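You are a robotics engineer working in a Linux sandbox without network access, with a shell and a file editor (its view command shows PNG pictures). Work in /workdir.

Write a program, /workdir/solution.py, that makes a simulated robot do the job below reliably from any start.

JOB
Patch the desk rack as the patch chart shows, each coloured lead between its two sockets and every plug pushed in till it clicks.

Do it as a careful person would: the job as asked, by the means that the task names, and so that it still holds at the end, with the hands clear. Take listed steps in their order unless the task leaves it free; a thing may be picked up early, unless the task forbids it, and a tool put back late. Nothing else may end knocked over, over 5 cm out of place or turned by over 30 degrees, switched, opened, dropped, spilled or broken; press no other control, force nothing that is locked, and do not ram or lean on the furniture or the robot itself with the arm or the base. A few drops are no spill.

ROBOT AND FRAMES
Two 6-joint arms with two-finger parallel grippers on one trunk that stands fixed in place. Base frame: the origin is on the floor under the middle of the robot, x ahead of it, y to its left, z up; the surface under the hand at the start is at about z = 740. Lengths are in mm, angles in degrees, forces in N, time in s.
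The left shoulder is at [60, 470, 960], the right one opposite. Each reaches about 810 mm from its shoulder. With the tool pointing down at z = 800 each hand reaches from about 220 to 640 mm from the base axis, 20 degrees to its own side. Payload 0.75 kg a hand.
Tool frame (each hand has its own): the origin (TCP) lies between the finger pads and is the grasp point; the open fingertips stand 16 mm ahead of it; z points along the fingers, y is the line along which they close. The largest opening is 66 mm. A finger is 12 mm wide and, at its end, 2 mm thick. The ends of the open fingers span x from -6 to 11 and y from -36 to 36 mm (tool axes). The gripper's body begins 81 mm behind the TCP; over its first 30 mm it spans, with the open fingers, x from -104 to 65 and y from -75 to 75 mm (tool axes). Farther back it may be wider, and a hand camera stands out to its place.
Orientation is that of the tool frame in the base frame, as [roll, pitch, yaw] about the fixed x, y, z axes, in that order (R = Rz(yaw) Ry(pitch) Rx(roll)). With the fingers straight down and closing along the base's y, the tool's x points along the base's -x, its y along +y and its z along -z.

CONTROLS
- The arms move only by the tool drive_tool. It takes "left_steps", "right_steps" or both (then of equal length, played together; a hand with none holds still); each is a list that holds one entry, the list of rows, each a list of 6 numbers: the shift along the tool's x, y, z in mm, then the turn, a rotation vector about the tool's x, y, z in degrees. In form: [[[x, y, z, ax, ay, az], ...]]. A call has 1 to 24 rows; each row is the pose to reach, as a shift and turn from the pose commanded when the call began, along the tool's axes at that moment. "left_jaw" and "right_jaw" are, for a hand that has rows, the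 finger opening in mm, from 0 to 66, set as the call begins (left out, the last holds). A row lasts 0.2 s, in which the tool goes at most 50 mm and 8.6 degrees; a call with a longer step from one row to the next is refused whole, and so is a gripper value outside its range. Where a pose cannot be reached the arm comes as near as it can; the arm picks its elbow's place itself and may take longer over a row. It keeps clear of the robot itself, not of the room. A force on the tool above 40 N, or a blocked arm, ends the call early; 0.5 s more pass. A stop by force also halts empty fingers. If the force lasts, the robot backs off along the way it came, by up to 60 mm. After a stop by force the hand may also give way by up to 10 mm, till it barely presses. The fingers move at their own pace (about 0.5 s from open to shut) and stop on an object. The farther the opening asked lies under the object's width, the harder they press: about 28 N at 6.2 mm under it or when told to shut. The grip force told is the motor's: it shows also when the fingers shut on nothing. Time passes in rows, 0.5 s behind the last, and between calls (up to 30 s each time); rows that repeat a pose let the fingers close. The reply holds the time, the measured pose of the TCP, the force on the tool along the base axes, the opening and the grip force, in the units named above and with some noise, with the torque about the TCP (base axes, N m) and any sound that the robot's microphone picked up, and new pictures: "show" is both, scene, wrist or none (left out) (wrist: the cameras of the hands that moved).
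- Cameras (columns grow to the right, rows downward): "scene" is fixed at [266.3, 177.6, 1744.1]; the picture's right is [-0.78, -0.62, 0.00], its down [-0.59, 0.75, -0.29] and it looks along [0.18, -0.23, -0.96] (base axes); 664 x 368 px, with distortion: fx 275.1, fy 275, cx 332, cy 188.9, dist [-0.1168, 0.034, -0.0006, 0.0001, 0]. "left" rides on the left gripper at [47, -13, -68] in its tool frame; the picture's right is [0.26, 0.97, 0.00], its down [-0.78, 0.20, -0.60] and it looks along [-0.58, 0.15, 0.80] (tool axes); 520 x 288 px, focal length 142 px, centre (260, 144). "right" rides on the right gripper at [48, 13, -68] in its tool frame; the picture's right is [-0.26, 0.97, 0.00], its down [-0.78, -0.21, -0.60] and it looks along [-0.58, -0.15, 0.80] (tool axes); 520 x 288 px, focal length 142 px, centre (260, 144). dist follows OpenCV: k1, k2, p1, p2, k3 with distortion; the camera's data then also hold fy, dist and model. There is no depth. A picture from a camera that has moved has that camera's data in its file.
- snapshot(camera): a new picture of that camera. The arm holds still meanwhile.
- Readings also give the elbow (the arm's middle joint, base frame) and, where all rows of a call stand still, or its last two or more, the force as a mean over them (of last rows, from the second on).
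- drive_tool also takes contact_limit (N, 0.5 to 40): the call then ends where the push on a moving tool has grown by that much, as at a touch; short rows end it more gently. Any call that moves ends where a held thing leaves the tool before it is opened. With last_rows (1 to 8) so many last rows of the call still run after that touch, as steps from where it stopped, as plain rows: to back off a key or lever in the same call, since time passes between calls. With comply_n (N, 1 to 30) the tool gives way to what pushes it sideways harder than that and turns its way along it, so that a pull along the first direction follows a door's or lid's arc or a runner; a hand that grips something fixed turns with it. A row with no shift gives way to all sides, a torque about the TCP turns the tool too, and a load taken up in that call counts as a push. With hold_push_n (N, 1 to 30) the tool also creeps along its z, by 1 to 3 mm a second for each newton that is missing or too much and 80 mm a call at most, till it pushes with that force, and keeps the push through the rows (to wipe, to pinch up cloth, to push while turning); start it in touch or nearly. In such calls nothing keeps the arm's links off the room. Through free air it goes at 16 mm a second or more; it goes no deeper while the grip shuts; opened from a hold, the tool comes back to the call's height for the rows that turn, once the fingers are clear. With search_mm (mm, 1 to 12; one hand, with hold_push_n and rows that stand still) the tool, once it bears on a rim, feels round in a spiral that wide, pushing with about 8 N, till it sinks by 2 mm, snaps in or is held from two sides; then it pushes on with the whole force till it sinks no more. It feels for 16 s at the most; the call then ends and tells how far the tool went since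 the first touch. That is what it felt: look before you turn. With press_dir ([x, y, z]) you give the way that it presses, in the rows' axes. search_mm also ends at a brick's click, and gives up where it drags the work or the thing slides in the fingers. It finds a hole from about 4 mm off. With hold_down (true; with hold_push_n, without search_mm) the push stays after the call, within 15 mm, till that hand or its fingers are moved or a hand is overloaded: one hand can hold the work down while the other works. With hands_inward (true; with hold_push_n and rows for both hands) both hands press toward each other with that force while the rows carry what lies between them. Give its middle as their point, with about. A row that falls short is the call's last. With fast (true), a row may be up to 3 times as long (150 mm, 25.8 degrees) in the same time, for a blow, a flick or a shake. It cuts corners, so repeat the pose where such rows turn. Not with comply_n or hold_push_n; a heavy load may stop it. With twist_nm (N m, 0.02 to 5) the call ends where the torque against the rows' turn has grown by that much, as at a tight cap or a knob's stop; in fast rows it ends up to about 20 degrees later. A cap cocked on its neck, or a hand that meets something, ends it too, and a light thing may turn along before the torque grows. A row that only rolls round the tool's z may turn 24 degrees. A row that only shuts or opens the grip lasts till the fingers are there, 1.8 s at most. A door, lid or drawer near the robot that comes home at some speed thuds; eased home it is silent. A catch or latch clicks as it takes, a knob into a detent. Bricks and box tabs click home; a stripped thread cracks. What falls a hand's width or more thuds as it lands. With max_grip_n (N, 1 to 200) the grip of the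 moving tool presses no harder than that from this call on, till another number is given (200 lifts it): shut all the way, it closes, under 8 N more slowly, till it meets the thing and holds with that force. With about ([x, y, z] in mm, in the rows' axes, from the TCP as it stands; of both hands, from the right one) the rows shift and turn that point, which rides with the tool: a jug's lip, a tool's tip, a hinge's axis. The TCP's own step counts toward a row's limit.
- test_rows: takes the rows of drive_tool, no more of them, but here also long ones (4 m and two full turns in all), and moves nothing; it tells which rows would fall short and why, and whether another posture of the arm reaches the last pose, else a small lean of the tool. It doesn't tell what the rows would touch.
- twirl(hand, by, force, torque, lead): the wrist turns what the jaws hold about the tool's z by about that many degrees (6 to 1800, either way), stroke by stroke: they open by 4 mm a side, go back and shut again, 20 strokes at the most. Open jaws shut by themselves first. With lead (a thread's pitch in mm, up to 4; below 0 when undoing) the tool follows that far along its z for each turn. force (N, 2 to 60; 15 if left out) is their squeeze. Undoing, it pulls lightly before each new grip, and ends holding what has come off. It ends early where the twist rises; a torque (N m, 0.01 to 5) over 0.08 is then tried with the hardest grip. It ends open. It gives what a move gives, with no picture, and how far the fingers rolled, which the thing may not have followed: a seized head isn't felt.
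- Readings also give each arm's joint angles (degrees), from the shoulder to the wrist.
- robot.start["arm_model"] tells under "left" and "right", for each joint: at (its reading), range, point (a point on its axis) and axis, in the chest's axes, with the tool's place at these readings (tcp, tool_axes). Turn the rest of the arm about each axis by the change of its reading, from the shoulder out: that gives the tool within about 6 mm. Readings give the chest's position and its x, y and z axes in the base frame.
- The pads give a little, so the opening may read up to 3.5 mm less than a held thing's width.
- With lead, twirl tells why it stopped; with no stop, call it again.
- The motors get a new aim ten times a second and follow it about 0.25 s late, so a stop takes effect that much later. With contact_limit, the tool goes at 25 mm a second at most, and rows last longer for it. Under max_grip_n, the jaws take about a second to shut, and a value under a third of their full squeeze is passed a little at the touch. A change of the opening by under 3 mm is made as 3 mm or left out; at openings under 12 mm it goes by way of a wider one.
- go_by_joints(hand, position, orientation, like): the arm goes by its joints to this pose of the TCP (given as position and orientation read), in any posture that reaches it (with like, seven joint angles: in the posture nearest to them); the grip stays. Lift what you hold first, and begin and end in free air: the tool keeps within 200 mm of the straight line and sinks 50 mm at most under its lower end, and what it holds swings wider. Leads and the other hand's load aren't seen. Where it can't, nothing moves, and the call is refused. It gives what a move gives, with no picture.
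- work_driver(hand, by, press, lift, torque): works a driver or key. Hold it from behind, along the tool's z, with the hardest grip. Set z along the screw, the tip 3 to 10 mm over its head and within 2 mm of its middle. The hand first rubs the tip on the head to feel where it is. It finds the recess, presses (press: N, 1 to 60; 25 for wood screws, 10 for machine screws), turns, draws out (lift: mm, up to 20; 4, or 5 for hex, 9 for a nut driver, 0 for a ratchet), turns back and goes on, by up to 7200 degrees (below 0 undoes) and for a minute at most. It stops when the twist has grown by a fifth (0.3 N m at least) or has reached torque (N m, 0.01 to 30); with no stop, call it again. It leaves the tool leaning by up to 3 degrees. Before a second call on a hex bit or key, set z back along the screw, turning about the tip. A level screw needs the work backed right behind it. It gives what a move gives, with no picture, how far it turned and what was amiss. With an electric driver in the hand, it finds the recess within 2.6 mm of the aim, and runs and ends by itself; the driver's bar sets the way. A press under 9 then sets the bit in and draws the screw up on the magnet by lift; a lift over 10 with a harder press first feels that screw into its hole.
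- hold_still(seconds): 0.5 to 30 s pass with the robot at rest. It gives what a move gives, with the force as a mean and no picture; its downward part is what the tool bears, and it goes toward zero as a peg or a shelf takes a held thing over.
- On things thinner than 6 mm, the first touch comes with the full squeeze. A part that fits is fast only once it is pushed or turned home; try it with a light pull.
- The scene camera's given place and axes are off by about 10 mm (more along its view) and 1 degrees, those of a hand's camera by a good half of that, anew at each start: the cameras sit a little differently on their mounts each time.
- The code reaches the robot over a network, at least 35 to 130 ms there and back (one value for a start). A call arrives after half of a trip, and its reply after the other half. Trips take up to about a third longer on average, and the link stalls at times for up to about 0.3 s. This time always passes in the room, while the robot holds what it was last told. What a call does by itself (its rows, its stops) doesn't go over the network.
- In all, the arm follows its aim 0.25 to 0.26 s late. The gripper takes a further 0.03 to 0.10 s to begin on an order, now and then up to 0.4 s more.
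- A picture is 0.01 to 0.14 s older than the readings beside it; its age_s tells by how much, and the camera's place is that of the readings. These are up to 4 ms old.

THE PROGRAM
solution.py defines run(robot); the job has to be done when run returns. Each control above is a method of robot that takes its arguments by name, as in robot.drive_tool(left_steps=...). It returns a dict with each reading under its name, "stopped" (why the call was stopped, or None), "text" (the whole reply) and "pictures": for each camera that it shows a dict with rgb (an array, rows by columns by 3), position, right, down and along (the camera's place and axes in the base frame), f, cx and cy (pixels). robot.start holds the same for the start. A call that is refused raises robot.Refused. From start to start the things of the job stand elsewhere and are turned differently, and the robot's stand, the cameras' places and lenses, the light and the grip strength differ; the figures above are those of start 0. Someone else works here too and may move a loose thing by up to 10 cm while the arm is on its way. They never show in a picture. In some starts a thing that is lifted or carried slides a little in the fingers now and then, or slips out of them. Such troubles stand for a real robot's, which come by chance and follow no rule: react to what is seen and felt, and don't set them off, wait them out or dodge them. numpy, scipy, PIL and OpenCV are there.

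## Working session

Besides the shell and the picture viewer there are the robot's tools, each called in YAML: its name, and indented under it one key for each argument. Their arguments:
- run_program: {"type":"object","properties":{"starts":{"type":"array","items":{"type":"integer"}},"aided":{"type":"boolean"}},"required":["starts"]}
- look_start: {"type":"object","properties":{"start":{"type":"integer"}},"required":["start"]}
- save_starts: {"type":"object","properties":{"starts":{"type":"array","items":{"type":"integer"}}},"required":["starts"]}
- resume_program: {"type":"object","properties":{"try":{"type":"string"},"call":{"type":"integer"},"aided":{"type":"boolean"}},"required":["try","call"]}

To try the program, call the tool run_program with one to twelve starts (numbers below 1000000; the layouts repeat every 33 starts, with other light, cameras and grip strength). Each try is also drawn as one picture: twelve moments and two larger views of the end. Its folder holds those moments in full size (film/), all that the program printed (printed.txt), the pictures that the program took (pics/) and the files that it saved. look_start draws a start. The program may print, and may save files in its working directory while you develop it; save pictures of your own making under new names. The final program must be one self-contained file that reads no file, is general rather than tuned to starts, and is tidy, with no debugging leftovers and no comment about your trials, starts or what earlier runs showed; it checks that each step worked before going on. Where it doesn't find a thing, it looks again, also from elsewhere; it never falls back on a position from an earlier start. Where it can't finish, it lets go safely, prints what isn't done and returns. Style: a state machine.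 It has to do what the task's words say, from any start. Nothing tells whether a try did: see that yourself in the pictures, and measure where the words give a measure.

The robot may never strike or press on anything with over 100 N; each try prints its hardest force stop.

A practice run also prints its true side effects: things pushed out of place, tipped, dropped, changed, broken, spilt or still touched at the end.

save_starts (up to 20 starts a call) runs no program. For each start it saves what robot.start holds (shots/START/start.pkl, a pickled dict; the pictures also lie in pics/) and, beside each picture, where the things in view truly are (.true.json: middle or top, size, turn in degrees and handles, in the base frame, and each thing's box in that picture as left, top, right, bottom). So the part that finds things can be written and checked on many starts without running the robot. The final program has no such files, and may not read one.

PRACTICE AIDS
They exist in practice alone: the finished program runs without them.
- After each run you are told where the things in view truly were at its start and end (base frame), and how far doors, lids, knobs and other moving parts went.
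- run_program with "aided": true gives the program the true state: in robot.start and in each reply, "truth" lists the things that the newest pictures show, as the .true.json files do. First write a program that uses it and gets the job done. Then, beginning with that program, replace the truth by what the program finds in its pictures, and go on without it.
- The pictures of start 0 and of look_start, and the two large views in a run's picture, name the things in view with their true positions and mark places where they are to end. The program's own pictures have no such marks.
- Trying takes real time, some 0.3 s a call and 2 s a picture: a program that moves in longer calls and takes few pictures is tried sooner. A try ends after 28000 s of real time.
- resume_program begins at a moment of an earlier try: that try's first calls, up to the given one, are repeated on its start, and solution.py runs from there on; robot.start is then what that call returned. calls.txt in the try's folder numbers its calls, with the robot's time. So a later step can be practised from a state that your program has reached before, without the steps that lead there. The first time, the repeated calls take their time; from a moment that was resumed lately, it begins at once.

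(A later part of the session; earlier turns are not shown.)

run_program:
  starts: [3212,3313,3414,3515,3616,3717,3818,3919,4020,4121,4222,4323]
  aided: false

```text
start 3212: the program ran to its end; ended at 847 s after 325 calls; force stops 0; side effects: none; picture: runs/035_start3212/film.png
truly, at the start (base frame, mm): red patch lead middle [328.0, 109.0, 744.0]; red patch plug middle [454.0, 113.0, 747.0], turned -100.0 degrees; red patch plug middle [445.0, 61.0, 747.0], turned -100.0 degrees; yellow patch lead middle [363.0, 359.0, 744.0]; yellow patch plug middle [487.0, 337.0, 747.0], turned -112.0 degrees; yellow patch plug middle [468.0, 288.0, 747.0], turned -112.0 degrees; blue patch lead middle [350.0, -260.0, 750.0]; blue patch plug middle [321.0, -131.0, 747.0], turned -1.0 degrees; blue patch plug middle [442.0, -151.0, 748.0], turned -30.0 degrees; white patch lead middle [333.0, -8.0, 744.0]; white patch plug middle [459.0, -5.0, 747.0], turned -100.0 degrees; white patch plug middle [450.0, -56.0, 747.0], turned -100.0 degrees; green patch lead middle [342.0, -246.0, 744.0]; green patch plug middle [471.0, -229.0, 747.0], turned -94.0 degrees; green patch plug middle [459.0, -281.0, 747.0], turned -92.0 degrees
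truly, at the end (base frame, mm): red patch lead middle [422.0, 266.0, 763.0]; red patch plug middle [537.0, 234.0, 774.0], turned -91.0 degrees; red patch plug middle [537.0, 300.0, 774.0], turned -89.0 degrees; yellow patch lead middle [424.0, 121.0, 762.0]; yellow patch plug middle [537.0, 90.0, 774.0], turned -90.0 degrees; yellow patch plug middle [537.0, 166.0, 774.0], turned -89.0 degrees; blue patch lead middle [426.0, -75.0, 761.0]; blue patch plug middle [537.0, 39.0, 774.0], turned -88.0 degrees; blue patch plug middle [537.0, -185.0, 774.0], turned -92.0 degrees; white patch lead middle [429.0, -130.0, 762.0]; white patch plug middle [537.0, -11.0, 774.0], turned -88.0 degrees; white patch plug middle [537.0, -254.0, 774.0], turned -91.0 degrees; green patch lead middle [433.0, -190.0, 766.0]; green patch plug middle [537.0, -61.0, 774.0], turned -88.0 degrees; green patch plug middle [537.0, -319.0, 774.0], turned -92.0 degrees
All leads are patched.

start 3313: the program ran to its end; ended at 1245 s after 427 calls; force stops 0; side effects: none; picture: runs/035_start3313/film.png
truly, at the start (base frame, mm): red patch lead middle [296.0, 143.0, 744.0]; red patch plug middle [422.0, 159.0, 747.0], turned -94.0 degrees; red patch plug middle [418.0, 108.0, 747.0], turned -94.0 degrees; yellow patch lead middle [326.0, 323.0, 744.0]; yellow patch plug middle [452.0, 326.0, 747.0], turned -100.0 degrees; yellow patch plug middle [443.0, 275.0, 747.0], turned -100.0 degrees; blue patch lead middle [307.0, -138.0, 746.0]; blue patch plug middle [432.0, -113.0, 747.0], turned -91.0 degrees; blue patch plug middle [429.0, -167.0, 747.0], turned -91.0 degrees; white patch lead middle [359.0, 17.0, 744.0]; white patch plug middle [477.0, 61.0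, 747.0], turned -82.0 degrees; white patch plug middle [485.0, 9.0, 747.0], turned -82.0 degrees; green patch lead middle [313.0, -234.0, 745.0]; green patch plug middle [437.0, -254.0, 747.0], turned -110.0 degrees; green patch plug middle [420.0, -302.0, 747.0], turned -110.0 degrees
truly, at the end (base frame, mm): red patch lead middle [413.0, 267.0, 761.0]; red patch plug middle [536.0, 300.0, 774.0], turned -90.0 degrees; red patch plug middle [537.0, 234.0, 774.0], turned -90.0 degrees; yellow patch lead middle [424.0, 121.0, 763.0]; yellow patch plug middle [537.0, 91.0, 774.0], turned -91.0 degrees; yellow patch plug middle [537.0, 166.0, 774.0], turned -89.0 degrees; blue patch lead middle [428.0, -91.0, 762.0]; blue patch plug middle [536.0, 39.0, 773.0], turned -87.0 degrees; blue patch plug middle [536.0, -186.0, 773.0], turned -90.0 degrees; white patch lead middle [431.0, -123.0, 763.0]; white patch plug middle [537.0, -10.0, 774.0], turned -89.0 degrees; white patch plug middle [537.0, -254.0, 774.0], turned -91.0 degrees; green patch lead middle [433.0, -187.0, 762.0]; green patch plug middle [537.0, -61.0, 774.0], turned -88.0 degrees; green patch plug middle [537.0, -319.0, 774.0], turned -92.0 degrees
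white plug for socket 7: it doesn't go in
All leads are patched.

start 3414: the program ran to its end; ended at 1555 s after 555 calls; force stops 1, the hardest at 40 N; side effects: none; picture: runs/035_start3414/film.png
truly, at the start (base frame, mm): red patch lead middle [263.0, -37.0, 745.0]; red patch plug middle [378.0, 12.0, 747.0], turned -79.0 degrees; red patch plug middle [390.0, -37.0, 747.0], turned -79.0 degrees; yellow patch lead middle [310.0, 138.0, 744.0]; yellow patch plug middle [415.0, 209.0, 747.0], turned -68.0 degrees; yellow patch plug middle [435.0, 161.0, 747.0], turned -68.0 degrees; blue patch lead middle [296.0, -298.0, 744.0]; blue patch plug middle [420.0, -273.0, 747.0], turned -90.0 degrees; blue patch plug middle [420.0, -325.0, 747.0], turned -90.0 degrees; white patch lead middle [265.0, -108.0, 745.0]; white patch plug middle [391.0, -114.0, 747.0], turned -104.0 degrees; white patch plug middle [378.0, -165.0, 747.0], turned -105.0 degrees; green patch lead middle [304.0, -404.0, 744.0]; green patch plug middle [431.0, -399.0, 747.0], turned -100.0 degrees; green patch plug middle [422.0, -451.0, 747.0], turned -100.0 degrees
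truly, at the end (base frame, mm): red patch lead middle [418.0, 94.0, 770.0]; red patch plug middle [486.0, 133.0, 774.0], turned -88.0 degrees; red patch plug middle [486.0, 199.0, 774.0], turned -88.0 degrees; yellow patch lead middle [373.0, 20.0, 766.0]; yellow patch plug middle [487.0, -10.0, 775.0], turned -91.0 degrees; yellow patch plug middle [487.0, 65.0, 773.0], turned -89.0 degrees; blue patch lead middle [376.0, -173.0, 757.0]; blue patch plug middle [487.0, -61.0, 773.0], turned -88.0 degrees; blue patch plug middle [486.0, -285.0, 773.0], turned -92.0 degrees; white patch lead middle [434.0, -65.0, 774.0]; white patch plug middle [433.0, -200.0, 761.0], turned -169.0 degrees; white patch plug middle [486.0, -108.0, 774.0], turned -93.0 degrees; green patch lead middle [383.0, -291.0, 762.0]; green patch plug middle [487.0, -161.0, 773.0], turned -89.0 degrees; green patch plug middle [487.0, -419.0, 774.0], turned -92.0 degrees
white plug for socket 11: lift ended early: stopped in row 11 (right hand): the held thing left the tool; the commanded pose is now the measured one
white plug for socket 11: carry ended early: stopped in row 14 (right hand): the held thing left the tool; the commanded pose is now the measured one
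white plug for socket 11: carry ended early: stopped in row 11 (right hand): the held thing left the tool; the commanded pose is now the measured one
white plug for socket 11: carry ended early: stopped in row 14 (right hand): the held thing left the tool; the commanded pose is now the measured one
white plug for socket 11: carry ended early: stopped in row 14 (right hand): the held thing left the tool; the commanded pose is now the measured one
white plug for socket 11: carry ended early: stopped in row 13 (right hand): the held thing left the tool; the commanded pose is now the measured one
white plug for socket 11: carry ended early: stopped in row 14 (right hand): the held thing left the tool; the commanded pose is now the measured one
white plug for socket 11: carry ended early: stopped in row 16 (right hand): the held thing left the tool; the commanded pose is now the measured one
white plug for socket 11: carry ended early: stopped in row 13 (right hand): the held thing left the tool; the commanded pose is now the measured one
white plug for socket 11: carry ended early: stopped in row 15 (right hand): the force on the tool passed its limit at 40 N (the readings are from after the stop); the commanded pose is now the measured one
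white plug for socket 11: carry ended early: stopped in row 14 (right hand): the held thing left the tool; the commanded pose is now the measured one
white plug for socket 11: carry ended early: stopped in row 15 (right hand): the held thing left the tool; the commanded pose is now the measured one
white plug for socket 11: carry ended early: stopped in row 12 (right hand): the held thing left the tool; the commanded pose is now the measured one
white plug for socket 11: carry ended early: stopped in row 15 (right hand): the held thing left the tool; the commanded pose is now the measured one
white plug for socket 11: carry ended early: stopped in row 18 (right hand): the held thing left the tool; the commanded pose is now the measured one
Not done or not confirmed: white plug in socket 11

start 3515: the program ran to its end; ended at 928 s after 354 calls; force stops 0; side effects: none; picture: runs/035_start3515/film.png
truly, at the start (base frame, mm): red patch lead middle [292.0, 71.0, 744.0]; red patch plug middle [418.0, 64.0, 747.0], turned -105.0 degrees; red patch plug middle [405.0, 14.0, 747.0], turned -105.0 degrees; yellow patch lead middle [248.0, 195.0, 744.0]; yellow patch plug middle [369.0, 231.0, 747.0], turned -85.0 degrees; yellow patch plug middle [374.0, 179.0, 747.0], turned -85.0 degrees; blue patch lead middle [292.0, -156.0, 744.0]; blue patch plug middle [420.0, -201.0, 747.0], turned -119.0 degrees; blue patch plug middle [371.0, -246.0, 747.0], turned -123.0 degrees; white patch lead middle [310.0, -178.0, 750.0]; white patch plug middle [356.0, -62.0, 747.0], turned -36.0 degrees; white patch plug middle [428.0, -108.0, 748.0], turned -50.0 degrees; green patch lead middle [311.0, -327.0, 744.0]; green patch plug middle [437.0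, -321.0, 747.0], turned -99.0 degrees; green patch plug middle [429.0, -372.0, 747.0], turned -99.0 degrees
truly, at the end (base frame, mm): red patch lead middle [372.0, 216.0, 763.0]; red patch plug middle [487.0, 184.0, 774.0], turned -91.0 degrees; red patch plug middle [487.0, 250.0, 774.0], turned -89.0 degrees; yellow patch lead middle [373.0, 75.0, 763.0]; yellow patch plug middle [487.0, 40.0, 774.0], turned -91.0 degrees; yellow patch plug middle [487.0, 116.0, 774.0], turned -89.0 degrees; blue patch lead middle [376.0, -123.0, 762.0]; blue patch plug middle [487.0, -11.0, 774.0], turned -88.0 degrees; blue patch plug middle [487.0, -235.0, 774.0], turned -91.0 degrees; white patch lead middle [379.0, -182.0, 767.0]; white patch plug middle [487.0, -61.0, 774.0], turned -88.0 degrees; white patch plug middle [487.0, -303.0, 774.0], turned -91.0 degrees; green patch lead middle [382.0, -240.0, 770.0]; green patch plug middle [487.0, -111.0, 774.0], turned -88.0 degrees; green patch plug middle [487.0, -369.0, 774.0], turned -92.0 degrees
white plug for socket 7: there is no room for the hand
All leads are patched.

start 3616: the program ran to its end; ended at 891 s after 341 calls; force stops 0; side effects: none; picture: runs/035_start3616/film.png
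truly, at the start (base frame, mm): red patch lead middle [368.0, 255.0, 744.0]; red patch plug middle [488.0, 213.0, 747.0], turned -121.0 degrees; red patch plug middle [461.0, 169.0, 747.0], turned -121.0 degrees; yellow patch lead middle [267.0, 344.0, 743.0]; yellow patch plug middle [392.0, 319.0, 747.0], turned -113.0 degrees; yellow patch plug middle [370.0, 273.0, 747.0], turned -112.0 degrees; blue patch lead middle [328.0, -130.0, 748.0]; blue patch plug middle [454.0, -103.0, 747.0], turned 108.0 degrees; blue patch plug middle [432.0, -143.0, 748.0], turned 72.0 degrees; white patch lead middle [353.0, -45.0, 746.0]; white patch plug middle [445.0, 36.0, 747.0], turned -65.0 degrees; white patch plug middle [484.0, -19.0, 747.0], turned -68.0 degrees; green patch lead middle [301.0, -198.0, 744.0]; green patch plug middle [424.0, -172.0, 747.0], turned -90.0 degrees; green patch plug middle [424.0, -224.0, 747.0], turned -90.0 degrees
truly, at the end (base frame, mm): red patch lead middle [413.0, 315.0, 761.0]; red patch plug middle [536.0, 350.0, 774.0], turned -90.0 degrees; red patch plug middle [537.0, 284.0, 774.0], turned -90.0 degrees; yellow patch lead middle [424.0, 173.0, 763.0]; yellow patch plug middle [537.0, 141.0, 774.0], turned -91.0 degrees; yellow patch plug middle [537.0, 216.0, 774.0], turned -89.0 degrees; blue patch lead middle [425.0, -22.0, 760.0]; blue patch plug middle [537.0, 89.0, 774.0], turned -88.0 degrees; blue patch plug middle [536.0, -135.0, 774.0], turned -92.0 degrees; white patch lead middle [429.0, -82.0, 765.0]; white patch plug middle [537.0, 39.0, 774.0], turned -88.0 degrees; white patch plug middle [537.0, -203.0, 774.0], turned -92.0 degrees; green patch lead middle [432.0, -140.0, 769.0]; green patch plug middle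 [537.0, -11.0, 774.0], turned -88.0 degrees; green patch plug middle [536.0, -269.0, 774.0], turned -92.0 degrees
All leads are patched.

start 3717: the program ran to its end; ended at 1046 s after 357 calls; force stops 0; side effects: none; picture: runs/035_start3717/film.png
truly, at the start (base frame, mm): red patch lead middle [291.0, 251.0, 744.0]; red patch plug middle [415.0, 229.0, 747.0], turned -112.0 degrees; red patch plug middle [396.0, 181.0, 747.0], turned -112.0 degrees; yellow patch lead middle [307.0, 363.0, 744.0]; yellow patch plug middle [433.0, 370.0, 747.0], turned -98.0 degrees; yellow patch plug middle [426.0, 319.0, 747.0], turned -98.0 degrees; blue patch lead middle [285.0, -86.0, 746.0]; blue patch plug middle [393.0, -15.0, 747.0], turned -65.0 degrees; blue patch plug middle [397.0, -45.0, 747.0], turned -60.0 degrees; white patch lead middle [316.0, 48.0, 744.0]; white patch plug middle [433.0, 97.0, 747.0], turned -79.0 degrees; white patch plug middle [442.0, 46.0, 747.0], turned -79.0 degrees; green patch lead middle [260.0, -164.0, 745.0]; green patch plug middle [374.0, -123.0, 747.0], turned -82.0 degrees; green patch plug middle [392.0, -176.0, 747.0], turned -85.0 degrees
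truly, at the end (base frame, mm): red patch lead middle [369.0, 343.0, 766.0]; red patch plug middle [487.0, 399.0, 774.0], turned -89.0 degrees; red patch plug middle [486.0, 334.0, 774.0], turned -89.0 degrees; yellow patch lead middle [375.0, 245.0, 762.0]; yellow patch plug middle [487.0, 191.0, 774.0], turned -91.0 degrees; yellow patch plug middle [487.0, 266.0, 774.0], turned -90.0 degrees; blue patch lead middle [376.0, 24.0, 761.0]; blue patch plug middle [487.0, 139.0, 774.0], turned -88.0 degrees; blue patch plug middle [487.0, -85.0, 774.0], turned -91.0 degrees; white patch lead middle [379.0, -29.0, 764.0]; white patch plug middle [487.0, 89.0, 774.0], turned -89.0 degrees; white patch plug middle [487.0, -154.0, 774.0], turned -91.0 degrees; green patch lead middle [388.0, -90.0, 766.0]; green patch plug middle [487.0, -219.0, 774.0], turned -91.0 degrees; green patch plug middle [487.0, 39.0, 774.0], turned -88.0 degrees
All leads are patched.

start 3818: the program ran to its end; ended at 852 s after 333 calls; force stops 0; side effects: none; picture: runs/035_start3818/film.png
truly, at the start (base frame, mm): red patch lead middle [316.0, 120.0, 744.0]; red patch plug middle [442.0, 131.0, 747.0], turned -97.0 degrees; red patch plug middle [436.0, 79.0, 747.0], turned -97.0 degrees; yellow patch lead middle [335.0, 252.0, 744.0]; yellow patch plug middle [459.0, 278.0, 747.0], turned -90.0 degrees; yellow patch plug middle [459.0, 226.0, 747.0], turned -90.0 degrees; blue patch lead middle [339.0, -219.0, 744.0]; blue patch plug middle [461.0, -184.0, 747.0], turned -86.0 degrees; blue patch plug middle [465.0, -236.0, 747.0], turned -86.0 degrees; white patch lead middle [318.0, -93.0, 744.0]; white patch plug middle [424.0, -24.0, 747.0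], turned -69.0 degrees; white patch plug middle [443.0, -73.0, 747.0], turned -69.0 degrees; green patch lead middle [367.0, -387.0, 744.0]; green patch plug middle [491.0, -361.0, 747.0], turned -90.0 degrees; green patch plug middle [491.0, -413.0, 747.0], turned -90.0 degrees
truly, at the end (base frame, mm): red patch lead middle [413.0, 215.0, 763.0]; red patch plug middle [537.0, 250.0, 774.0], turned -90.0 degrees; red patch plug middle [537.0, 184.0, 774.0], turned -90.0 degrees; yellow patch lead middle [424.0, 67.0, 762.0]; yellow patch plug middle [537.0, 40.0, 774.0], turned -90.0 degrees; yellow patch plug middle [536.0, 115.0, 774.0], turned -89.0 degrees; blue patch lead middle [425.0, -124.0, 761.0]; blue patch plug middle [537.0, -11.0, 774.0], turned -88.0 degrees; blue patch plug middle [537.0, -235.0, 774.0], turned -92.0 degrees; white patch lead middle [429.0, -179.0, 764.0]; white patch plug middle [537.0, -61.0, 774.0], turned -88.0 degrees; white patch plug middle [537.0, -304.0, 774.0], turned -91.0 degrees; green patch lead middle [438.0, -239.0, 766.0]; green patch plug middle [537.0, -369.0, 774.0], turned -92.0 degrees; green patch plug middle [536.0, -111.0, 774.0], turned -88.0 degrees
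All leads are patched.

start 3919: the program ran to its end; ended at 1070 s after 373 calls; force stops 0; side effects: none; picture: runs/035_start3919/film.png
truly, at the start (base frame, mm): red patch lead middle [340.0, 244.0, 745.0]; red patch plug middle [466.0, 210.0, 748.0], turned -115.0 degrees; red patch plug middle [437.0, 170.0, 747.0], turned -114.0 degrees; yellow patch lead middle [341.0, 267.0, 745.0]; yellow patch plug middle [441.0, 345.0, 747.0], turned -64.0 degrees; yellow patch plug middle [462.0, 299.0, 747.0], turned -63.0 degrees; blue patch lead middle [355.0, -176.0, 748.0]; blue patch plug middle [468.0, -116.0, 748.0], turned -74.0 degrees; blue patch plug middle [482.0, -172.0, 747.0], turned -75.0 degrees; white patch lead middle [315.0, 68.0, 744.0]; white patch plug middle [438.0, 94.0, 747.0], turned -90.0 degrees; white patch plug middle [438.0, 42.0, 747.0], turned -90.0 degrees; green patch lead middle [376.0, -186.0, 744.0]; green patch plug middle [492.0, -237.0, 747.0], turned -126.0 degrees; green patch plug middle [462.0, -279.0, 747.0], turned -125.0 degrees
truly, at the end (base frame, mm): red patch lead middle [414.0, 317.0, 762.0]; red patch plug middle [537.0, 350.0, 774.0], turned -90.0 degrees; red patch plug middle [537.0, 284.0, 774.0], turned -90.0 degrees; yellow patch lead middle [414.0, 179.0, 763.0]; yellow patch plug middle [537.0, 216.0, 774.0], turned -90.0 degrees; yellow patch plug middle [537.0, 140.0, 774.0], turned -90.0 degrees; blue patch lead middle [425.0, -25.0, 765.0]; blue patch plug middle [537.0, 89.0, 774.0], turned -88.0 degrees; blue patch plug middle [537.0, -135.0, 774.0], turned -91.0 degrees; white patch lead middle [429.0, -80.0, 763.0]; white patch plug middle [537.0, 39.0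, 774.0], turned -88.0 degrees; white patch plug middle [537.0, -204.0, 774.0], turned -90.0 degrees; green patch lead middle [433.0, -140.0, 767.0]; green patch plug middle [537.0, -11.0, 774.0], turned -88.0 degrees; green patch plug middle [537.0, -269.0, 774.0], turned -92.0 degrees
All leads are patched.

start 4020: the program ran to its end; ended at 1052 s after 385 calls; force stops 0; side effects: none; picture: runs/035_start4020/film.png
truly, at the start (base frame, mm): red patch lead middle [330.0, 65.0, 744.0]; red patch plug middle [441.0, 124.0, 747.0], turned -74.0 degrees; red patch plug middle [456.0, 74.0, 747.0], turned -73.0 degrees; yellow patch lead middle [318.0, 259.0, 744.0]; yellow patch plug middle [427.0, 322.0, 747.0], turned -72.0 degrees; yellow patch plug middle [443.0, 273.0, 747.0], turned -72.0 degrees; blue patch lead middle [299.0, -111.0, 745.0]; blue patch plug middle [424.0, -103.0, 747.0], turned -98.0 degrees; blue patch plug middle [420.0, -152.0, 747.0], turned -98.0 degrees; white patch lead middle [318.0, -26.0, 747.0]; white patch plug middle [433.0, 21.0, 747.0], turned -80.0 degrees; white patch plug middle [446.0, -28.0, 747.0], turned -79.0 degrees; green patch lead middle [357.0, -287.0, 744.0]; green patch plug middle [483.0, -296.0, 747.0], turned -106.0 degrees; green patch plug middle [469.0, -346.0, 747.0], turned -106.0 degrees
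truly, at the end (base frame, mm): red patch lead middle [414.0, 267.0, 762.0]; red patch plug middle [537.0, 300.0, 774.0], turned -90.0 degrees; red patch plug middle [537.0, 234.0, 774.0], turned -90.0 degrees; yellow patch lead middle [424.0, 122.0, 763.0]; yellow patch plug middle [537.0, 90.0, 774.0], turned -91.0 degrees; yellow patch plug middle [537.0, 166.0, 774.0], turned -90.0 degrees; blue patch lead middle [425.0, -74.0, 762.0]; blue patch plug middle [536.0, 39.0, 774.0], turned -88.0 degrees; blue patch plug middle [537.0, -185.0, 774.0], turned -92.0 degrees; white patch lead middle [429.0, -129.0, 764.0]; white patch plug middle [537.0, -11.0, 774.0], turned -88.0 degrees; white patch plug middle [537.0, -253.0, 774.0], turned -92.0 degrees; green patch lead middle [432.0, -190.0, 765.0]; green patch plug middle [537.0, -61.0, 774.0], turned -88.0 degrees; green patch plug middle [536.0, -319.0, 774.0], turned -92.0 degrees
blue plug for socket 6: it isn't home
All leads are patched.

start 4121: the program ran to its end; ended at 863 s after 342 calls; force stops 0; side effects: none; picture: runs/035_start4121/film.png
truly, at the start (base frame, mm): red patch lead middle [316.0, 67.0, 744.0]; red patch plug middle [434.0, 113.0, 747.0], turned -81.0 degrees; red patch plug middle [442.0, 62.0, 747.0], turned -80.0 degrees; yellow patch lead middle [352.0, 250.0, 744.0]; yellow patch plug middle [465.0, 306.0, 747.0], turned -76.0 degrees; yellow patch plug middle [478.0, 256.0, 747.0], turned -75.0 degrees; blue patch lead middle [304.0, -154.0, 744.0]; blue patch plug middle [427.0, -127.0, 747.0], turned -89.0 degrees; blue patch plug middle [428.0, -179.0, 747.0], turned -89.0 degrees; white patch lead middle [362.0, 28.0, 749.0]; white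 patch plug middle [489.0, 10.0, 747.0], turned -112.0 degrees; white patch plug middle [470.0, -38.0, 747.0], turned -112.0 degrees; green patch lead middle [346.0, -334.0, 744.0]; green patch plug middle [451.0, -263.0, 747.0], turned -68.0 degrees; green patch plug middle [471.0, -311.0, 747.0], turned -67.0 degrees
truly, at the end (base frame, mm): red patch lead middle [422.0, 266.0, 764.0]; red patch plug middle [537.0, 234.0, 774.0], turned -91.0 degrees; red patch plug middle [537.0, 300.0, 774.0], turned -89.0 degrees; yellow patch lead middle [424.0, 123.0, 763.0]; yellow patch plug middle [537.0, 90.0, 774.0], turned -91.0 degrees; yellow patch plug middle [537.0, 166.0, 774.0], turned -90.0 degrees; blue patch lead middle [425.0, -74.0, 764.0]; blue patch plug middle [537.0, 39.0, 774.0], turned -88.0 degrees; blue patch plug middle [537.0, -185.0, 774.0], turned -92.0 degrees; white patch lead middle [427.0, -130.0, 766.0]; white patch plug middle [537.0, -11.0, 774.0], turned -89.0 degrees; white patch plug middle [536.0, -253.0, 774.0], turned -91.0 degrees; green patch lead middle [432.0, -190.0, 769.0]; green patch plug middle [537.0, -61.0, 774.0], turned -88.0 degrees; green patch plug middle [536.0, -319.0, 774.0], turned -93.0 degrees
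All leads are patched.

start 4222: the program ran to its end; ended at 1101 s after 408 calls; force stops 0; side effects: none; picture: runs/035_start4222/film.png
truly, at the start (base frame, mm): red patch lead middle [307.0, 147.0, 744.0]; red patch plug middle [434.0, 152.0, 747.0], turned -100.0 degrees; red patch plug middle [425.0, 101.0, 747.0], turned -100.0 degrees; yellow patch lead middle [363.0, 271.0, 744.0]; yellow patch plug middle [489.0, 282.0, 747.0], turned -97.0 degrees; yellow patch plug middle [483.0, 230.0, 747.0], turned -97.0 degrees; blue patch lead middle [329.0, -81.0, 744.0]; blue patch plug middle [449.0, -124.0, 747.0], turned -122.0 degrees; blue patch plug middle [419.0, -167.0, 747.0], turned -121.0 degrees; white patch lead middle [336.0, -54.0, 747.0]; white patch plug middle [452.0, -15.0, 747.0], turned -84.0 degrees; white patch plug middle [463.0, -56.0, 748.0], turned -81.0 degrees; green patch lead middle [338.0, -318.0, 744.0]; green patch plug middle [444.0, -249.0, 747.0], turned -69.0 degrees; green patch plug middle [463.0, -297.0, 747.0], turned -68.0 degrees
truly, at the end (base frame, mm): red patch lead middle [414.0, 267.0, 761.0]; red patch plug middle [537.0, 300.0, 774.0], turned -90.0 degrees; red patch plug middle [537.0, 234.0, 774.0], turned -90.0 degrees; yellow patch lead middle [424.0, 122.0, 763.0]; yellow patch plug middle [537.0, 90.0, 774.0], turned -90.0 degrees; yellow patch plug middle [537.0, 165.0, 774.0], turned -89.0 degrees; blue patch lead middle [425.0, -73.0, 767.0]; blue patch plug middle [537.0, 39.0, 774.0], turned -88.0 degrees; blue patch plug middle [536.0, -185.0, 774.0], turned -92.0 degrees; white patch lead middle [430.0, -131.0, 767.0]; white patch plug middle [537.0, -11.0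, 774.0], turned -89.0 degrees; white patch plug middle [537.0, -253.0, 774.0], turned -92.0 degrees; green patch lead middle [438.0, -188.0, 766.0]; green patch plug middle [537.0, -319.0, 774.0], turned -92.0 degrees; green patch plug middle [537.0, -61.0, 774.0], turned -88.0 degrees
blue plug for socket 6: the fingers don't get down round it
white plug for socket 7: the fingers don't get down round it
All leads are patched.

start 4323: the program ran to its end; ended at 916 s after 351 calls; force stops 0; side effects: none; picture: runs/035_start4323/film.png
truly, at the start (base frame, mm): red patch lead middle [356.0, 104.0, 744.0]; red patch plug middle [482.0, 100.0, 747.0], turned -104.0 degrees; red patch plug middle [469.0, 49.0, 747.0], turned -104.0 degrees; yellow patch lead middle [345.0, 232.0, 744.0]; yellow patch plug middle [469.0, 208.0, 747.0], turned -113.0 degrees; yellow patch plug middle [449.0, 160.0, 747.0], turned -113.0 degrees; blue patch lead middle [362.0, -219.0, 744.0]; blue patch plug middle [488.0, -202.0, 747.0], turned -94.0 degrees; blue patch plug middle [484.0, -254.0, 747.0], turned -94.0 degrees; white patch lead middle [343.0, -17.0, 744.0]; white patch plug middle [463.0, -57.0, 747.0], turned -120.0 degrees; white patch plug middle [437.0, -102.0, 747.0], turned -120.0 degrees; green patch lead middle [356.0, -354.0, 744.0]; green patch plug middle [481.0, -331.0, 747.0], turned -91.0 degrees; green patch plug middle [479.0, -383.0, 747.0], turned -91.0 degrees
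truly, at the end (base frame, mm): red patch lead middle [413.0, 215.0, 763.0]; red patch plug middle [537.0, 250.0, 774.0], turned -90.0 degrees; red patch plug middle [537.0, 184.0, 774.0], turned -90.0 degrees; yellow patch lead middle [424.0, 74.0, 761.0]; yellow patch plug middle [537.0, 40.0, 774.0], turned -91.0 degrees; yellow patch plug middle [537.0, 115.0, 774.0], turned -89.0 degrees; blue patch lead middle [425.0, -124.0, 763.0]; blue patch plug middle [537.0, -11.0, 774.0], turned -88.0 degrees; blue patch plug middle [536.0, -235.0, 774.0], turned -92.0 degrees; white patch lead middle [428.0, -180.0, 763.0]; white patch plug middle [536.0, -61.0, 774.0], turned -88.0 degrees; white patch plug middle [537.0, -303.0, 774.0], turned -91.0 degrees; green patch lead middle [432.0, -239.0, 766.0]; green patch plug middle [537.0, -111.0, 774.0], turned -88.0 degrees; green patch plug middle [537.0, -369.0, 774.0], turned -92.0 degrees
blue plug for socket 10: lift ended early: stopped in row 9 (right hand): the held thing left the tool; the commanded pose is now the measured one
All leads are patched.
```

View /workdir/runs/035_start3414/film.png

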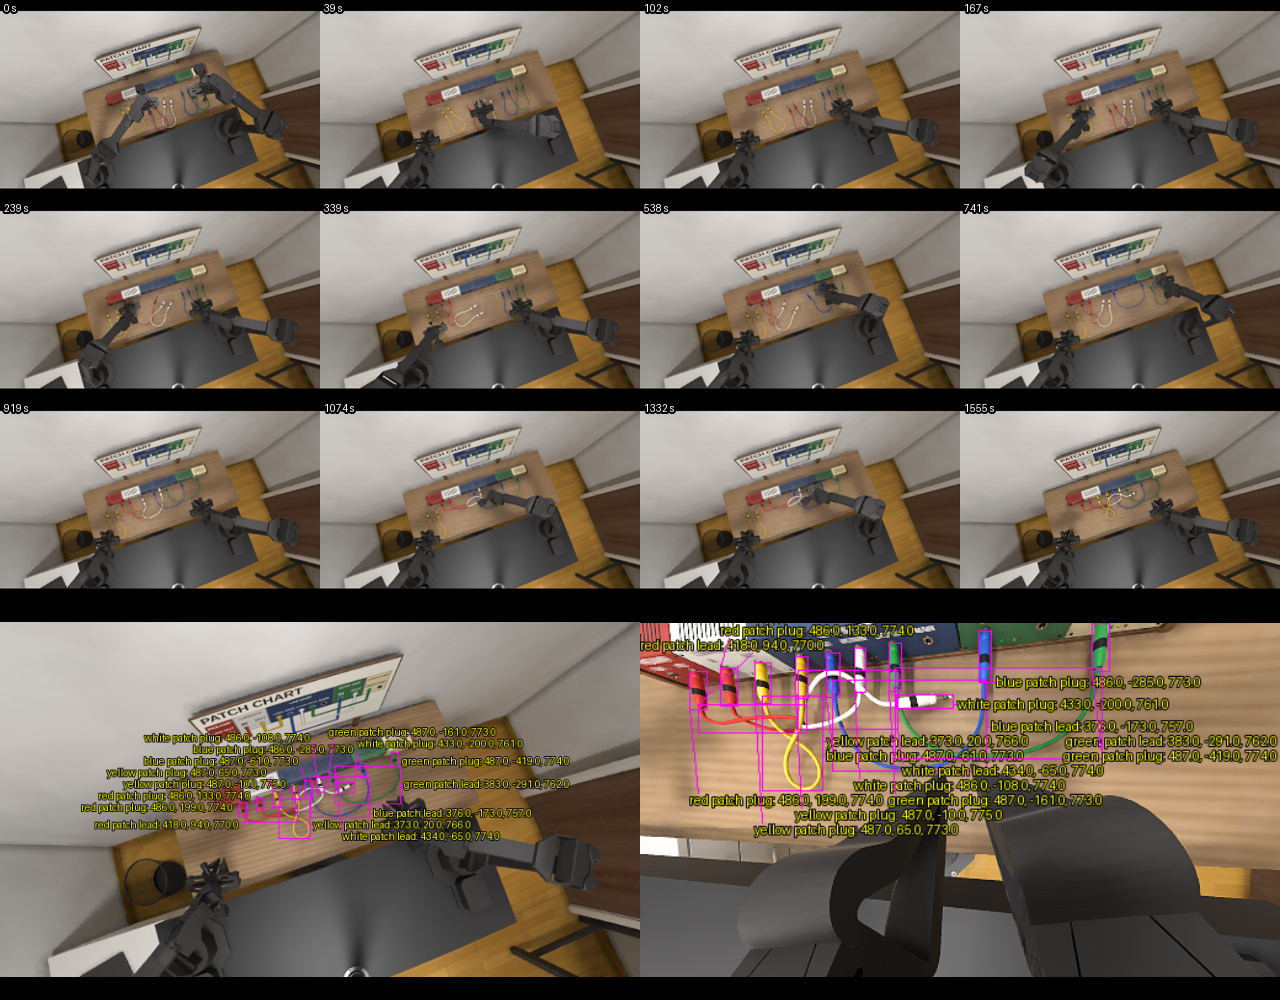

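```bash
cd /workdir && cat src/j_cables.py; cat pm.py
```

```text
# ---------------------------------------------------------------- cables

Lead = namedtuple("Lead", "colour first second")       # one that lies on the desk, with the poses of its plugs


def loop_of(lead):
    """About where a lead's loop lies."""
    return (lead.first(-200 * X) + lead.second(-200 * X)) / 2


def close_pairs(loose, colours):
    """The pairs of wholly loose leads, at least one of these colours, whose loops lie close together."""
    plugs = defaultdict(list)
    for colour, plug in loose:
        plugs[colour].append(plug)
    leads = [Lead(colour, *plugs[colour]) for colour in plugs if len(plugs[colour]) == 2]
    return [(a, b) for a, b in combinations(leads, 2)
            if {a.colour, b.colour} & colours and np.linalg.norm(loop_of(a) - loop_of(b)) < 250]


def paint_seen(pictures, colour, points):
    """How surely each point has a colour, in the first of some pictures that has it in view."""
    values = np.full(points.shape[:-1], np.nan)
    for picture in pictures:
        unseen = np.isnan(values)
        if unseen.any():
            uv = picture.project(picture.camera, points[unseen])
            values[unseen] = np.where(picture.free(uv, 0), sample(picture.paints[PAINT[colour]], uv), np.nan)
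    return np.nan_to_num(values, nan=0.3)


def trace_cable(pictures, colour, plug, steps, goal=None):
    """Points 8 mm apart along the cable that leaves a plug on the desk; if a goal is given, they lead there."""
    bends = np.radians([-22, -13, -6, 0, 6, 13, 22])
    paths = plug([[(-86.0, y, 0)] for y in (-6, -3, 0, 3, 6)]) * [1, 1, 0] + 3 * Z
    angles, scores = np.full(5, np.radians(yaw_of(plug) + 180)), -0.3 * np.abs(np.arange(-2, 3))
    for left in range(steps, 0, -1):
        angles = (angles[:, None] + bends).ravel()
        along = np.stack([np.cos(angles), np.sin(angles), 0 * angles], 1)
        paths = np.repeat(paths, len(bends), 0)
        ends = paths[:, -1] + 8 * along
        paths = np.concatenate([paths, ends[:, None]], 1)
        across = ends + np.multiply.outer([-1.5, 0, 1.5], np.cross(Z, along))
        scores = (scores[:, None] - 2.5 * bends ** 2).ravel() + paint_seen(pictures, colour, across).mean(0)
        if goal is not None:
            scores -= np.maximum(np.linalg.norm(ends - goal, axis=1) / 8 - left, 0)
        order = np.argsort(-scores)
        _, distinct = np.unique(np.rint(np.c_[ends[order, :2] / 1.5, 10 * angles[order]]), axis=0, return_index=True)
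        keep = order[np.sort(distinct)[:400]]
        paths, angles, scores = paths[keep], angles[keep], scores[keep]
    return paths[0]


def trace_lead(pictures, colour, first, second):
    """A line along a lead from plug to plug, with a straight piece from each plug to the rack."""
    lines = []
    for start, stop, order in ((first, second, 1), (second, first, -1)):
        line = trace_cable(pictures, colour, start, 50, stop(-70 * X))
        lines.append(line[:np.linalg.norm(line - stop(-88 * X), axis=1).argmin() + 1][::order])
    line = max(lines, key=lambda line: paint_seen(pictures, colour, line).sum())
    barrels = np.array([plug(-55 * X) for plug in (first, second)])
    return np.vstack([barrels[0] * Y, barrels[0], line, barrels[1], barrels[1] * Y])


def crossings(first, second):
    """Where two lines cross, seen from above: for each crossing, the number of points along either line."""
    a, b, offset = np.diff(first, axis=0)[:, None], np.diff(second, axis=0), second[:-1] - first[:-1, None]
    shares = np.stack([np.cross(offset, b)[..., 2], np.cross(offset, a)[..., 2]], -1) / (np.cross(a, b)[..., 2:] + 1e-9)
    inside = ((shares >= 0) & (shares < 1)).all(-1)
    return np.argwhere(inside) + shares[inside]


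def unbroken(pictures, colour, line, place):
    """How surely a lead shows all the way past a place on its line."""
    lengths = np.r_[0, np.linalg.norm(np.diff(line, axis=0), axis=1).cumsum()]
    stops = np.interp(place, np.arange(len(line)), lengths) + np.linspace(-8, 8, 17)
    points = np.stack([np.interp(stops, lengths, row) for row in line.T], 1)
    across = np.cross(Z, unit(points[-1] - points[0]))
    return paint_seen(pictures, colour, points + np.linspace(-2, 2, 5)[:, None, None] * across).max(0).min()


# ---------------------------------------------------------------- how the leads are wound round each other
# For each other lead a plug has a mark, a whole number: along a cable, the mark is mirrored in that of each cable
# it passes under. The spread of the four marks of two leads is their winding, however their slack lies.

APART, CROSSED = 1, 2       # windings; with a higher one two leads are hooked into each other

# A plug: its lead's colour, the middle and half the extent of its barrel along the rack, each arm's costs of
# taking it, its socket once it is in one, its marks, and the leads that were carried across it, its own included.
End = namedtuple("End", "colour y half taking socket marks under", defaults=(None, None, frozenset()))


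def read_marks(pictures, leads):
    """The marks that the plugs of two leads have for the other lead."""
    lines = [trace_lead(pictures, *lead) for lead in leads]
    places = crossings(*lines)
    shows = [[unbroken(pictures, leads[k].colour, lines[k], place[k]) for k in (0, 1)] for place in places]
    votes = np.array([first - second for first, second in shows] + [0.0])
    lower = (np.where(np.abs(votes) > 0.4, votes, max(votes, key=abs))[:-1] > 0).astype(int)
    for k, line in enumerate(lines):
        # A plug is lifted on its way to the rack, so it goes over whatever lies there.
        lower[(places[:, k] < 1) | (places[:, k] > len(line) - 2)] = 1 - k

    def piece(k, place):
        return k * (np.sum(lower == 0) + 1) + np.sum(places[lower == k, k] < place)

    rules = np.eye(len(places) + 2)
    for place, k in zip(places, lower):
        before = piece(k, place[k])
        rules[before + 1, before] += 1
        rules[before + 1, piece(1 - k, place[1 - k])] -= 2
    marks = np.linalg.inv(rules)[:, piece(1, 0)] * np.linalg.det(rules)
    return [[round(marks[piece(k, place)]) for place in (0, np.inf)] for k in (0, 1)]


def winding(ends, first, second):
    marks = [end.marks[second if end.colour == first else first] for end in ends if end.colour in (first, second)]
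    return max(marks) - min(marks)


def passed(ends, k, y):
    """The plugs that plug k passes on its way to y, in their order."""
    return sorted((j for j, end in enumerate(ends) if (end.y - ends[k].y) * (end.y - y) < 0),
                  key=lambda j: abs(ends[j].y - ends[k].y))


def exchanged(ends, upper, lower):
    """The plugs after one of them has gone across another."""
    over, under = ends[upper], ends[lower]
    if over.colour == under.colour:
        marks = {colour: 2 * over.marks[colour] - mark for colour, mark in under.marks.items()}
    else:
        marks = {**under.marks, over.colour: 2 * over.marks[under.colour] - under.marks[over.colour]}
    return [*ends[:lower], under._replace(marks=marks), *ends[lower + 1:]]


def moved(ends, k, end, carried):
    """The plugs after plug k has come to lie as end does.

    Carried, it goes over the others. If it has slid there, it undoes a crossing where it can, and else
    goes over loose plugs and under those in sockets."""
    for j in passed(ends, k, end.y):
        after = exchanged(ends, k, j)
        if not carried:
            options = [after, exchanged(ends, j, k)][::1 if ends[j].socket is None else -1]
            after = min(options, key=lambda option: sum(winding(option, end.colour, name) for name in ends[k].marks))
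        elif len({mate.marks.get(ends[j].colour) for mate in ends if mate.colour == end.colour}) == 1:
            after[j] = after[j]._replace(under=after[j].under | {end.colour})
        ends = after
    return [*ends[:k], end._replace(marks=ends[k].marks, under=ends[k].under), *ends[k + 1:]]


def separate_leads(colours):
    """The plugs of leads that lie side by side, out of the way."""
    return [End(colour, 1000.0 + 10 * rank + plug, 0.0, None, None,
                {other: int(colour < other) for other in colours if other != colour})
            for rank, colour in enumerate(colours) for plug in range(2)]


def followed(ends, seen):
    """The plugs as they are seen now, with the marks that they have come by; those that aren't seen come last."""
    distance = [[(new.y - old.y) ** 2 + 1e9 * (new.colour != old.colour) for old in ends] for new in seen]
    order = list(linear_sum_assignment(np.reshape(distance, (-1, len(ends))))[1])
    ends = [ends[k] for k in order] + [end._replace(socket=None) for k, end in enumerate(ends) if k not in order]
    for k in sorted(range(len(seen)), key=lambda k: -abs(seen[k].y - ends[k].y)):
        ends = moved(ends, k, seen[k], False)
    return ends


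def stirred(before, after):
    """The leads that have a plug far from where any of theirs was before."""
    return {new.colour for new in after if all(abs(new.y - old.y) > 40 for old in before if old.colour == new.colour)}
import sys,glob,cv2,numpy as np
d=sys.argv[1]; ns=sys.argv[2].split(','); cols=int(sys.argv[3]); s=float(sys.argv[4])
ims=[]
for n in ns:
    f=glob.glob(f'runs/{d}/pics/{int(n):03d}_*.png')[0]
    im=cv2.resize(cv2.imread(f),None,fx=s,fy=s,interpolation=cv2.INTER_CUBIC)
    if len(sys.argv)>5:
        c=eval(sys.argv[5]); im=im[int(c[1]*s):int(c[3]*s),int(c[0]*s):int(c[2]*s)].copy()
    t=f.split('/')[-1][:-4]
    cv2.putText(im,t,(4,14),0,.5,(0,0,0),3);cv2.putText(im,t,(4,14),0,.5,(255,255,255),1); ims.append(im)
while len(ims)%cols: ims.append(0*ims[0])
cv2.imwrite('tmp/m.png',np.vstack([np.hstack(ims[i:i+cols]) for i in range(0,len(ims),cols)]))
```

```bash
cd /workdir && sed -n 1,41p src/k_plan.py; sed -n 73,300p src/k_plan.py
```

```text
# ---------------------------------------------------------------- the order of work

def find_loose(pictures, colour, count, phantoms):
    """The likeliest plugs of a colour in some pictures; one that points away or has led nowhere is less likely."""
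    found = []
    for picture in pictures:
        for likeness, plug in find_plugs(picture, colour):
            doubt = 0.08 * max(-plug.R[0, 0], 0) + 0.2 * sum(same_place(plug, other) for other in phantoms)
            found.append((likeness - doubt, level(plug)))
    plugs = []
    for likeness, plug in sorted(found, key=lambda entry: -entry[0]):
        if likeness > 0.4 and not any(overlap(plug, other) for other in plugs):
            plugs.append(plug)
    return plugs[:count]


def overlap(plug, other):
    middle = other.inv()(plug(-52 * X)) + 52 * X
    return abs(middle[0]) < 32 and abs(middle[1]) < 10


def same_place(plug, other):
    return np.linalg.norm(plug.p - other.p) < 15 and plug.R[:, 0] @ other.R[:, 0] > 0.9


def lying_at(y, x=-50.0, yaw=0.0):
    """A plug on the desk with its tip at x and the middle of its barrel at y."""
    return on_desk([x, y + 55 * heading(yaw)[1]], yaw)


def springing(ends, k, y):
    """The heading to which its cable turns plug k if that lies at y: a lead is a springy hairpin."""
    for j, mate in enumerate(ends):
        if j != k and mate.colour == ends[k].colour:
            opening = y - mate.y - copysign(HAIRPIN, ends[k].y - mate.y)
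            return min(max(opening * (0.2 if mate.socket is None else 0.42), -58), 58)
    return 0.0


    return best[1] if best[0] < HOPELESS else None


# Moves (each a plug, its socket and its parking spot), their cost, how the plugs lie then, and the leads they patch.
Way = namedtuple("Way", "moves cost ends leads")


class Planner:
    """Finds the order in which no plug comes to lie under another and no lead is hooked round another.

    It goes lead by lead and reckons along the rack alone. A plug that lies in front of a socket that is
    needed goes first, into a socket of its own or to a parking spot."""

    SLIPPING, TWIST, PARKING, TANGLE, HOOK = 0.5, 0.8, 1.2, 3.0, 20.0

    def __init__(self, arms, chart):
        self.arms, self.chart = arms, chart
        self.span = {colour: np.ptp([SOCKETS[s, 1] for s in chart if chart[s] == colour]) for colour in chart.values()}
        self.parked = defaultdict(list)     # where each lead's plugs were laid down
        self.wanted = []                    # the sockets that are still to be filled
        self.lead = None                    # the one that is being worked on

    @lru_cache(None)
    def taking(self, y, yaw):
        """Each arm's cost of taking a plug that is going to lie so, less what the choice of grip then saves."""
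        plug = lying_at(y, -45 - abs(yaw) / 2, yaw)
        return [least_costs(grips_at(arm, plug, 49.0, 0.0, {}), 1.5) for arm in self.arms]

    @lru_cache(None)
    def pushing(self, socket, neighbours):
        """Each arm's cost of pushing a plug into a socket whose neighbours are filled."""
        holds = [(as_held(grip_pose(behind, 30).inv()), GRIP_PLACES[behind]) for behind in (49.0, 66.0)]
        return [min(best_roll(arm, held, socket, neighbours)[0] + cost for held, cost in holds) for arm in self.arms]

    def open_sockets(self, ends, colour):
        return [s for s in self.wanted if self.chart[s] == colour and all(end.socket != s for end in ends)]

    @staticmethod
    def covering(end, ends, lanes=()):
        """The cost of taking a loose plug, for plugs that are over it or close beside it, or will be in some lanes."""
        cost = 0.0
        for y in [other.y for other in ends if other.socket is not None] + list(lanes):
            cost += 25 * exp(-(max(abs(end.y - y) - 0.2 * end.half, 0) / 24) ** 2)
        for other in ends:
            if other.socket is None and other is not end:
                cost += 3 * exp(-(max(abs(end.y - other.y) - 0.5 * (end.half + other.half), 0) / 18) ** 2)
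        return cost

    def best(self, ways, count, lanes=(), colour=None):
        """The ways that promise most, no two with a like outcome, if a lead of this colour is to fill these lanes."""
        def outlook(way):
            return way.cost + sum(self.covering(end, way.ends, () if end.colour == colour else lanes)
                                  for end in way.ends if end.socket is None)

        outcomes = {}
        for way in sorted(ways, key=outlook):
            outcomes.setdefault(frozenset((end.colour, round(end.y / 45 + 0.2)) for end in way.ends), way)
        return list(outcomes.values())[:count]

    def lying(self, ends, k, y):
        """Plug k as it would lie loose at y."""
        yaw = springing(ends, k, y)
        taking = self.taking(round(y / 20) * 20, round(yaw / 11) * 11)
        return ends[k]._replace(y=y, half=27 * abs(heading(yaw)[1]), taking=taking)

    def crossing(self, ends, k, after):
        """The cost of carrying plug k to where it is afterwards, for the leads that it crosses or is hooked into."""
        end, there = ends[k], after[k]
        crossed = Counter(ends[j].colour for j in passed(ends, k, there.y))
        lead = [mate for mate in after if mate.colour == end.colour]
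        may_slip = all(mate.socket is not None for mate in lead)
        cost = crossed[end.colour] * (self.TANGLE if self.span[end.colour] > CABLE_LENGTH / 2 else self.TWIST)
        for colour in end.marks:
            before = winding(ends, end.colour, colour)
            now = winding(after, end.colour, colour) if crossed else before
            cost += 2 * self.HOOK * (max(now, CROSSED) - max(before, CROSSED))
            if before > CROSSED:
                cost += (now > CROSSED) * (abs(there.y - end.y) / 25 + 6 * (there.socket is not None))
                cost += self.HOOK * crossed[end.colour]
            if crossed[colour] and now >= before:
                loose = sum(other.socket is None for other in ends if other.colour == colour)
                cost += loose * (self.TANGLE if there.socket is None else self.TWIST)
                if any(colour in mate.under for mate in lead):
                    # Only a lead that ends up tighter than the one above it draws itself out from under that.
                    tighter = self.span[end.colour] > max(self.span[colour], CABLE_LENGTH / 2)
                    twisted = any(colour in other.under for other in ends if other.colour == colour)
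                    slips = may_slip and tighter and crossed[colour] == 1 and not loose
                    cost += self.SLIPPING + 0.6 * self.HOOK * twisted if slips else self.HOOK
                    may_slip = False
        return cost

    def shift(self, ends, k, y, socket=None):
        """What it costs to carry plug k to y, apart from the arm's strain, and how the plugs lie then."""
        end = ends[k]
        after = moved(ends, k, self.lying(ends, k, y) if socket is None else end._replace(y=y, socket=socket), True)
        cost = self.covering(end, ends) + self.crossing(ends, k, after)
        for j, mate in enumerate(ends):
            if j != k and mate.colour == end.colour:
                far = abs(y - mate.y)
                if mate.socket is None and far > 30:
                    kept = min(max(far, 60), 178) if socket is not None else min(far, 270)
                    trails = y + copysign(kept, mate.y - y)
                    drawn = max(far - kept, 0) / 60
                    cost += drawn ** 2 + min(drawn, 0.5) * self.covering(mate, ends)
                    cost += self.HOOK * bool(passed(after, j, trails))
                    cost += (j in passed(ends, k, y)) * (socket is not None) * far / 100
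                    if abs(kept - far) > 5 or kept > (100 if socket is None else 75):
                        after = moved(after, j, self.lying(after, j, trails), False)
                elif mate.socket is not None and socket is None:
                    cost += (max(far - 125, 0) / 12) ** 2 + (max(55 - far, 0) / 10) ** 2
        return cost, after

    def parkings(self, way, k, spots):
        """A way goes on with plug k being parked at one of some spots; its partner goes ahead if it is in the way."""
        end = way.ends[k]
        used = self.parked[end.colour]
        socket = next(s for s in self.chart if self.chart[s] == end.colour and all(e.socket != s for e in way.ends))
        for y in spots:
            cost, ends, steps = way.cost, way.ends, [(k, socket, y)]
            side = copysign(1, y - end.y)
            for j, other in enumerate(ends):
                if j != k and other.colour == end.colour and other.socket is None:
                    if 0 < side * (other.y - end.y) < side * (y - end.y) + 36:
                        steps.insert(0, (j, socket, y + HAIRPIN * side))
            if abs(steps[0][2]) < SEAMS[0] + 70:
                for j, _, spot in steps:
                    extra, after = self.shift(ends, j, spot)
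                    cost += self.PARKING + abs(spot - ends[j].y) / 300 + extra
                    cost += max(len(used) - 2, 0) ** 2 / 2 + sum(2.5 * exp(-((spot - old) / 25) ** 2) for old in used)
                    cost += min(a.somehow + 0.5 * b.somehow for a, b in zip(ends[j].taking, after[j].taking))
                    cost += sum(4 * exp(-((other.y - spot) / 42) ** 2) + 20 * exp(-((other.y - spot) / 20) ** 2)
                                for other in after if other.socket is None and other.colour != end.colour)
                    ends = after
                yield Way(way.moves + steps, cost, ends, way.leads)

    def clearings(self, way, lanes, plugs, colour, may_seat):
        """A way goes on with some of these plugs being taken out of the lanes that a lead needs."""
        ways = [way]
        for j in plugs:
            for way in list(ways):
                other = way.ends[j]
                if other.socket is None and min(abs(other.y - lane) for lane in lanes) - other.half < 44:
                    spots = [lane + step for lane in lanes for step in (-122, -55, 55, 122)]
                    ways += self.parkings(way, j, [y for y in spots if 14 < abs(y - other.y) < 270
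                                                   and min(abs(y - lane) for lane in lanes) > 50])
                    for socket in self.open_sockets(way.ends, other.colour) if may_seat else ():
                        ways += self.seatings(way, j, socket)
            ways = self.best(ways, 5, lanes, colour)
        return ways

    def seatings(self, way, k, socket):
        """A way goes on with plug k being put into a socket; if no arm can do that well, it is moved a little first."""
        lane, end = float(SOCKETS[socket, 1]), way.ends[k]
        pushing = self.pushing(socket, tuple(sorted(
            other.socket for other in way.ends if other.socket is not None and abs(other.socket - socket) == 1)))

        def strain(plug):
            return min(a.handily + b for a, b in zip(plug.taking, pushing))

        ways = self.clearings(way, [lane], [j for j in range(len(way.ends)) if j != k], None, False)
        if strain(end) > min(pushing) + AWKWARD:
            ways += sorted(self.parkings(way, k, end.y + np.arange(-180, 181, 20)),
                           key=lambda parked: parked.cost + strain(parked.ends[k]))[:4]
        for moves, cost, ends, leads in ways:
            extra, after = self.shift(ends, k, lane, socket)
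            yield Way(moves + [(k, socket, None)], cost + extra + min(strain(ends[k]), HOPELESS / 2), after, leads)

    def completions(self, way, colour):
        """A way goes on with the plugs of one lead being put into their sockets."""
        lanes = [float(SOCKETS[s, 1]) for s in self.open_sockets(way.ends, colour)]
        own = [k for k, end in enumerate(way.ends) if end.colour == colour and end.socket is None]
        if not lanes or not own:
            return [way]
        way = way._replace(cost=way.cost + 0.6 * (not way.leads and colour != self.lead), leads=way.leads + [colour])
        ways = self.clearings(way, lanes, [j for j in range(len(way.ends)) if j not in own], colour, True)
        for _ in range(min(len(own), len(lanes))):
            ways = self.best([longer for way in ways for k in own if way.ends[k].socket is None
                              for socket in self.open_sockets(way.ends, colour)
                              for longer in self.seatings(way, k, socket)], 8)
        return ways

    def unwindings(self, way, pair):
        """A way goes on with a plug of two wound leads being carried back across the other, room being made first."""
        plugs = sorted((k for k, end in enumerate(way.ends) if end.colour in pair), key=lambda k: way.ends[k].y)
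        before = winding(way.ends, *pair)
        roomy, longer = [way], []
        for k in plugs:
            if way.ends[k].socket is None:
                roomy += [wider for narrow in roomy if len(narrow.moves) < len(way.moves) + 2
                          for wider in self.parkings(narrow, k, [way.ends[k].y + step for step in (-60, 60)])]
        plugs = plugs if before > CROSSED else plugs[1:3]
        for wide, (k, j) in product(roomy, [*zip(plugs, plugs[1:]), *zip(plugs[1:], plugs)]):
            end, other = wide.ends[k], wide.ends[j]
            if end.socket is None and end.colour != other.colour:
                longer += self.parkings(wide, k, [other.y + copysign(gap, other.y - end.y) for gap in (36, 55)])
        return [way for way in longer if winding(way.ends, *pair) < before]

    def whole(self, way):
        """The best way on till all leads are patched."""
        colours = sorted({self.chart[s] for s in self.wanted})
        plans = {frozenset(): [way]}
        for _ in colours:
            longer = defaultdict(list)
            for (done, ways), colour in product(plans.items(), colours):
                for way in ways if colour not in done else ():
                    longer[done | {colour}] += self.completions(way, colour)
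            plans = {done: self.best(ways, 4) for done, ways in longer.items()}
        return plans[frozenset(colours)][0]

    def plan(self, ends, wanted):
        """The best way to fill the wanted sockets; it may begin by unwinding two leads."""
        self.wanted = wanted
        openings = [Way([], 0.0, ends, [])]
        for pair in combinations(sorted({end.colour for end in ends}), 2):
            ways = openings[:1]
            while ways and winding(ways[0].ends, *pair) > APART and sum(
                    end.colour in pair and end.socket is None for end in ends) > 2:
                ways = self.best([longer for way in ways for longer in self.unwindings(way, pair)], 3)
                openings += ways[:2]
        return min(map(self.whole, openings), key=lambda way: way.cost)

    def first_step(self, ends, wanted):
        """The plug to be moved first, its socket and, if it is only to be parked, its spot; None if there is none."""
        way = self.plan(ends, wanted)
        if not way.moves:
            return None
        self.lead = way.leads[0]
        return way.moves[0]
```

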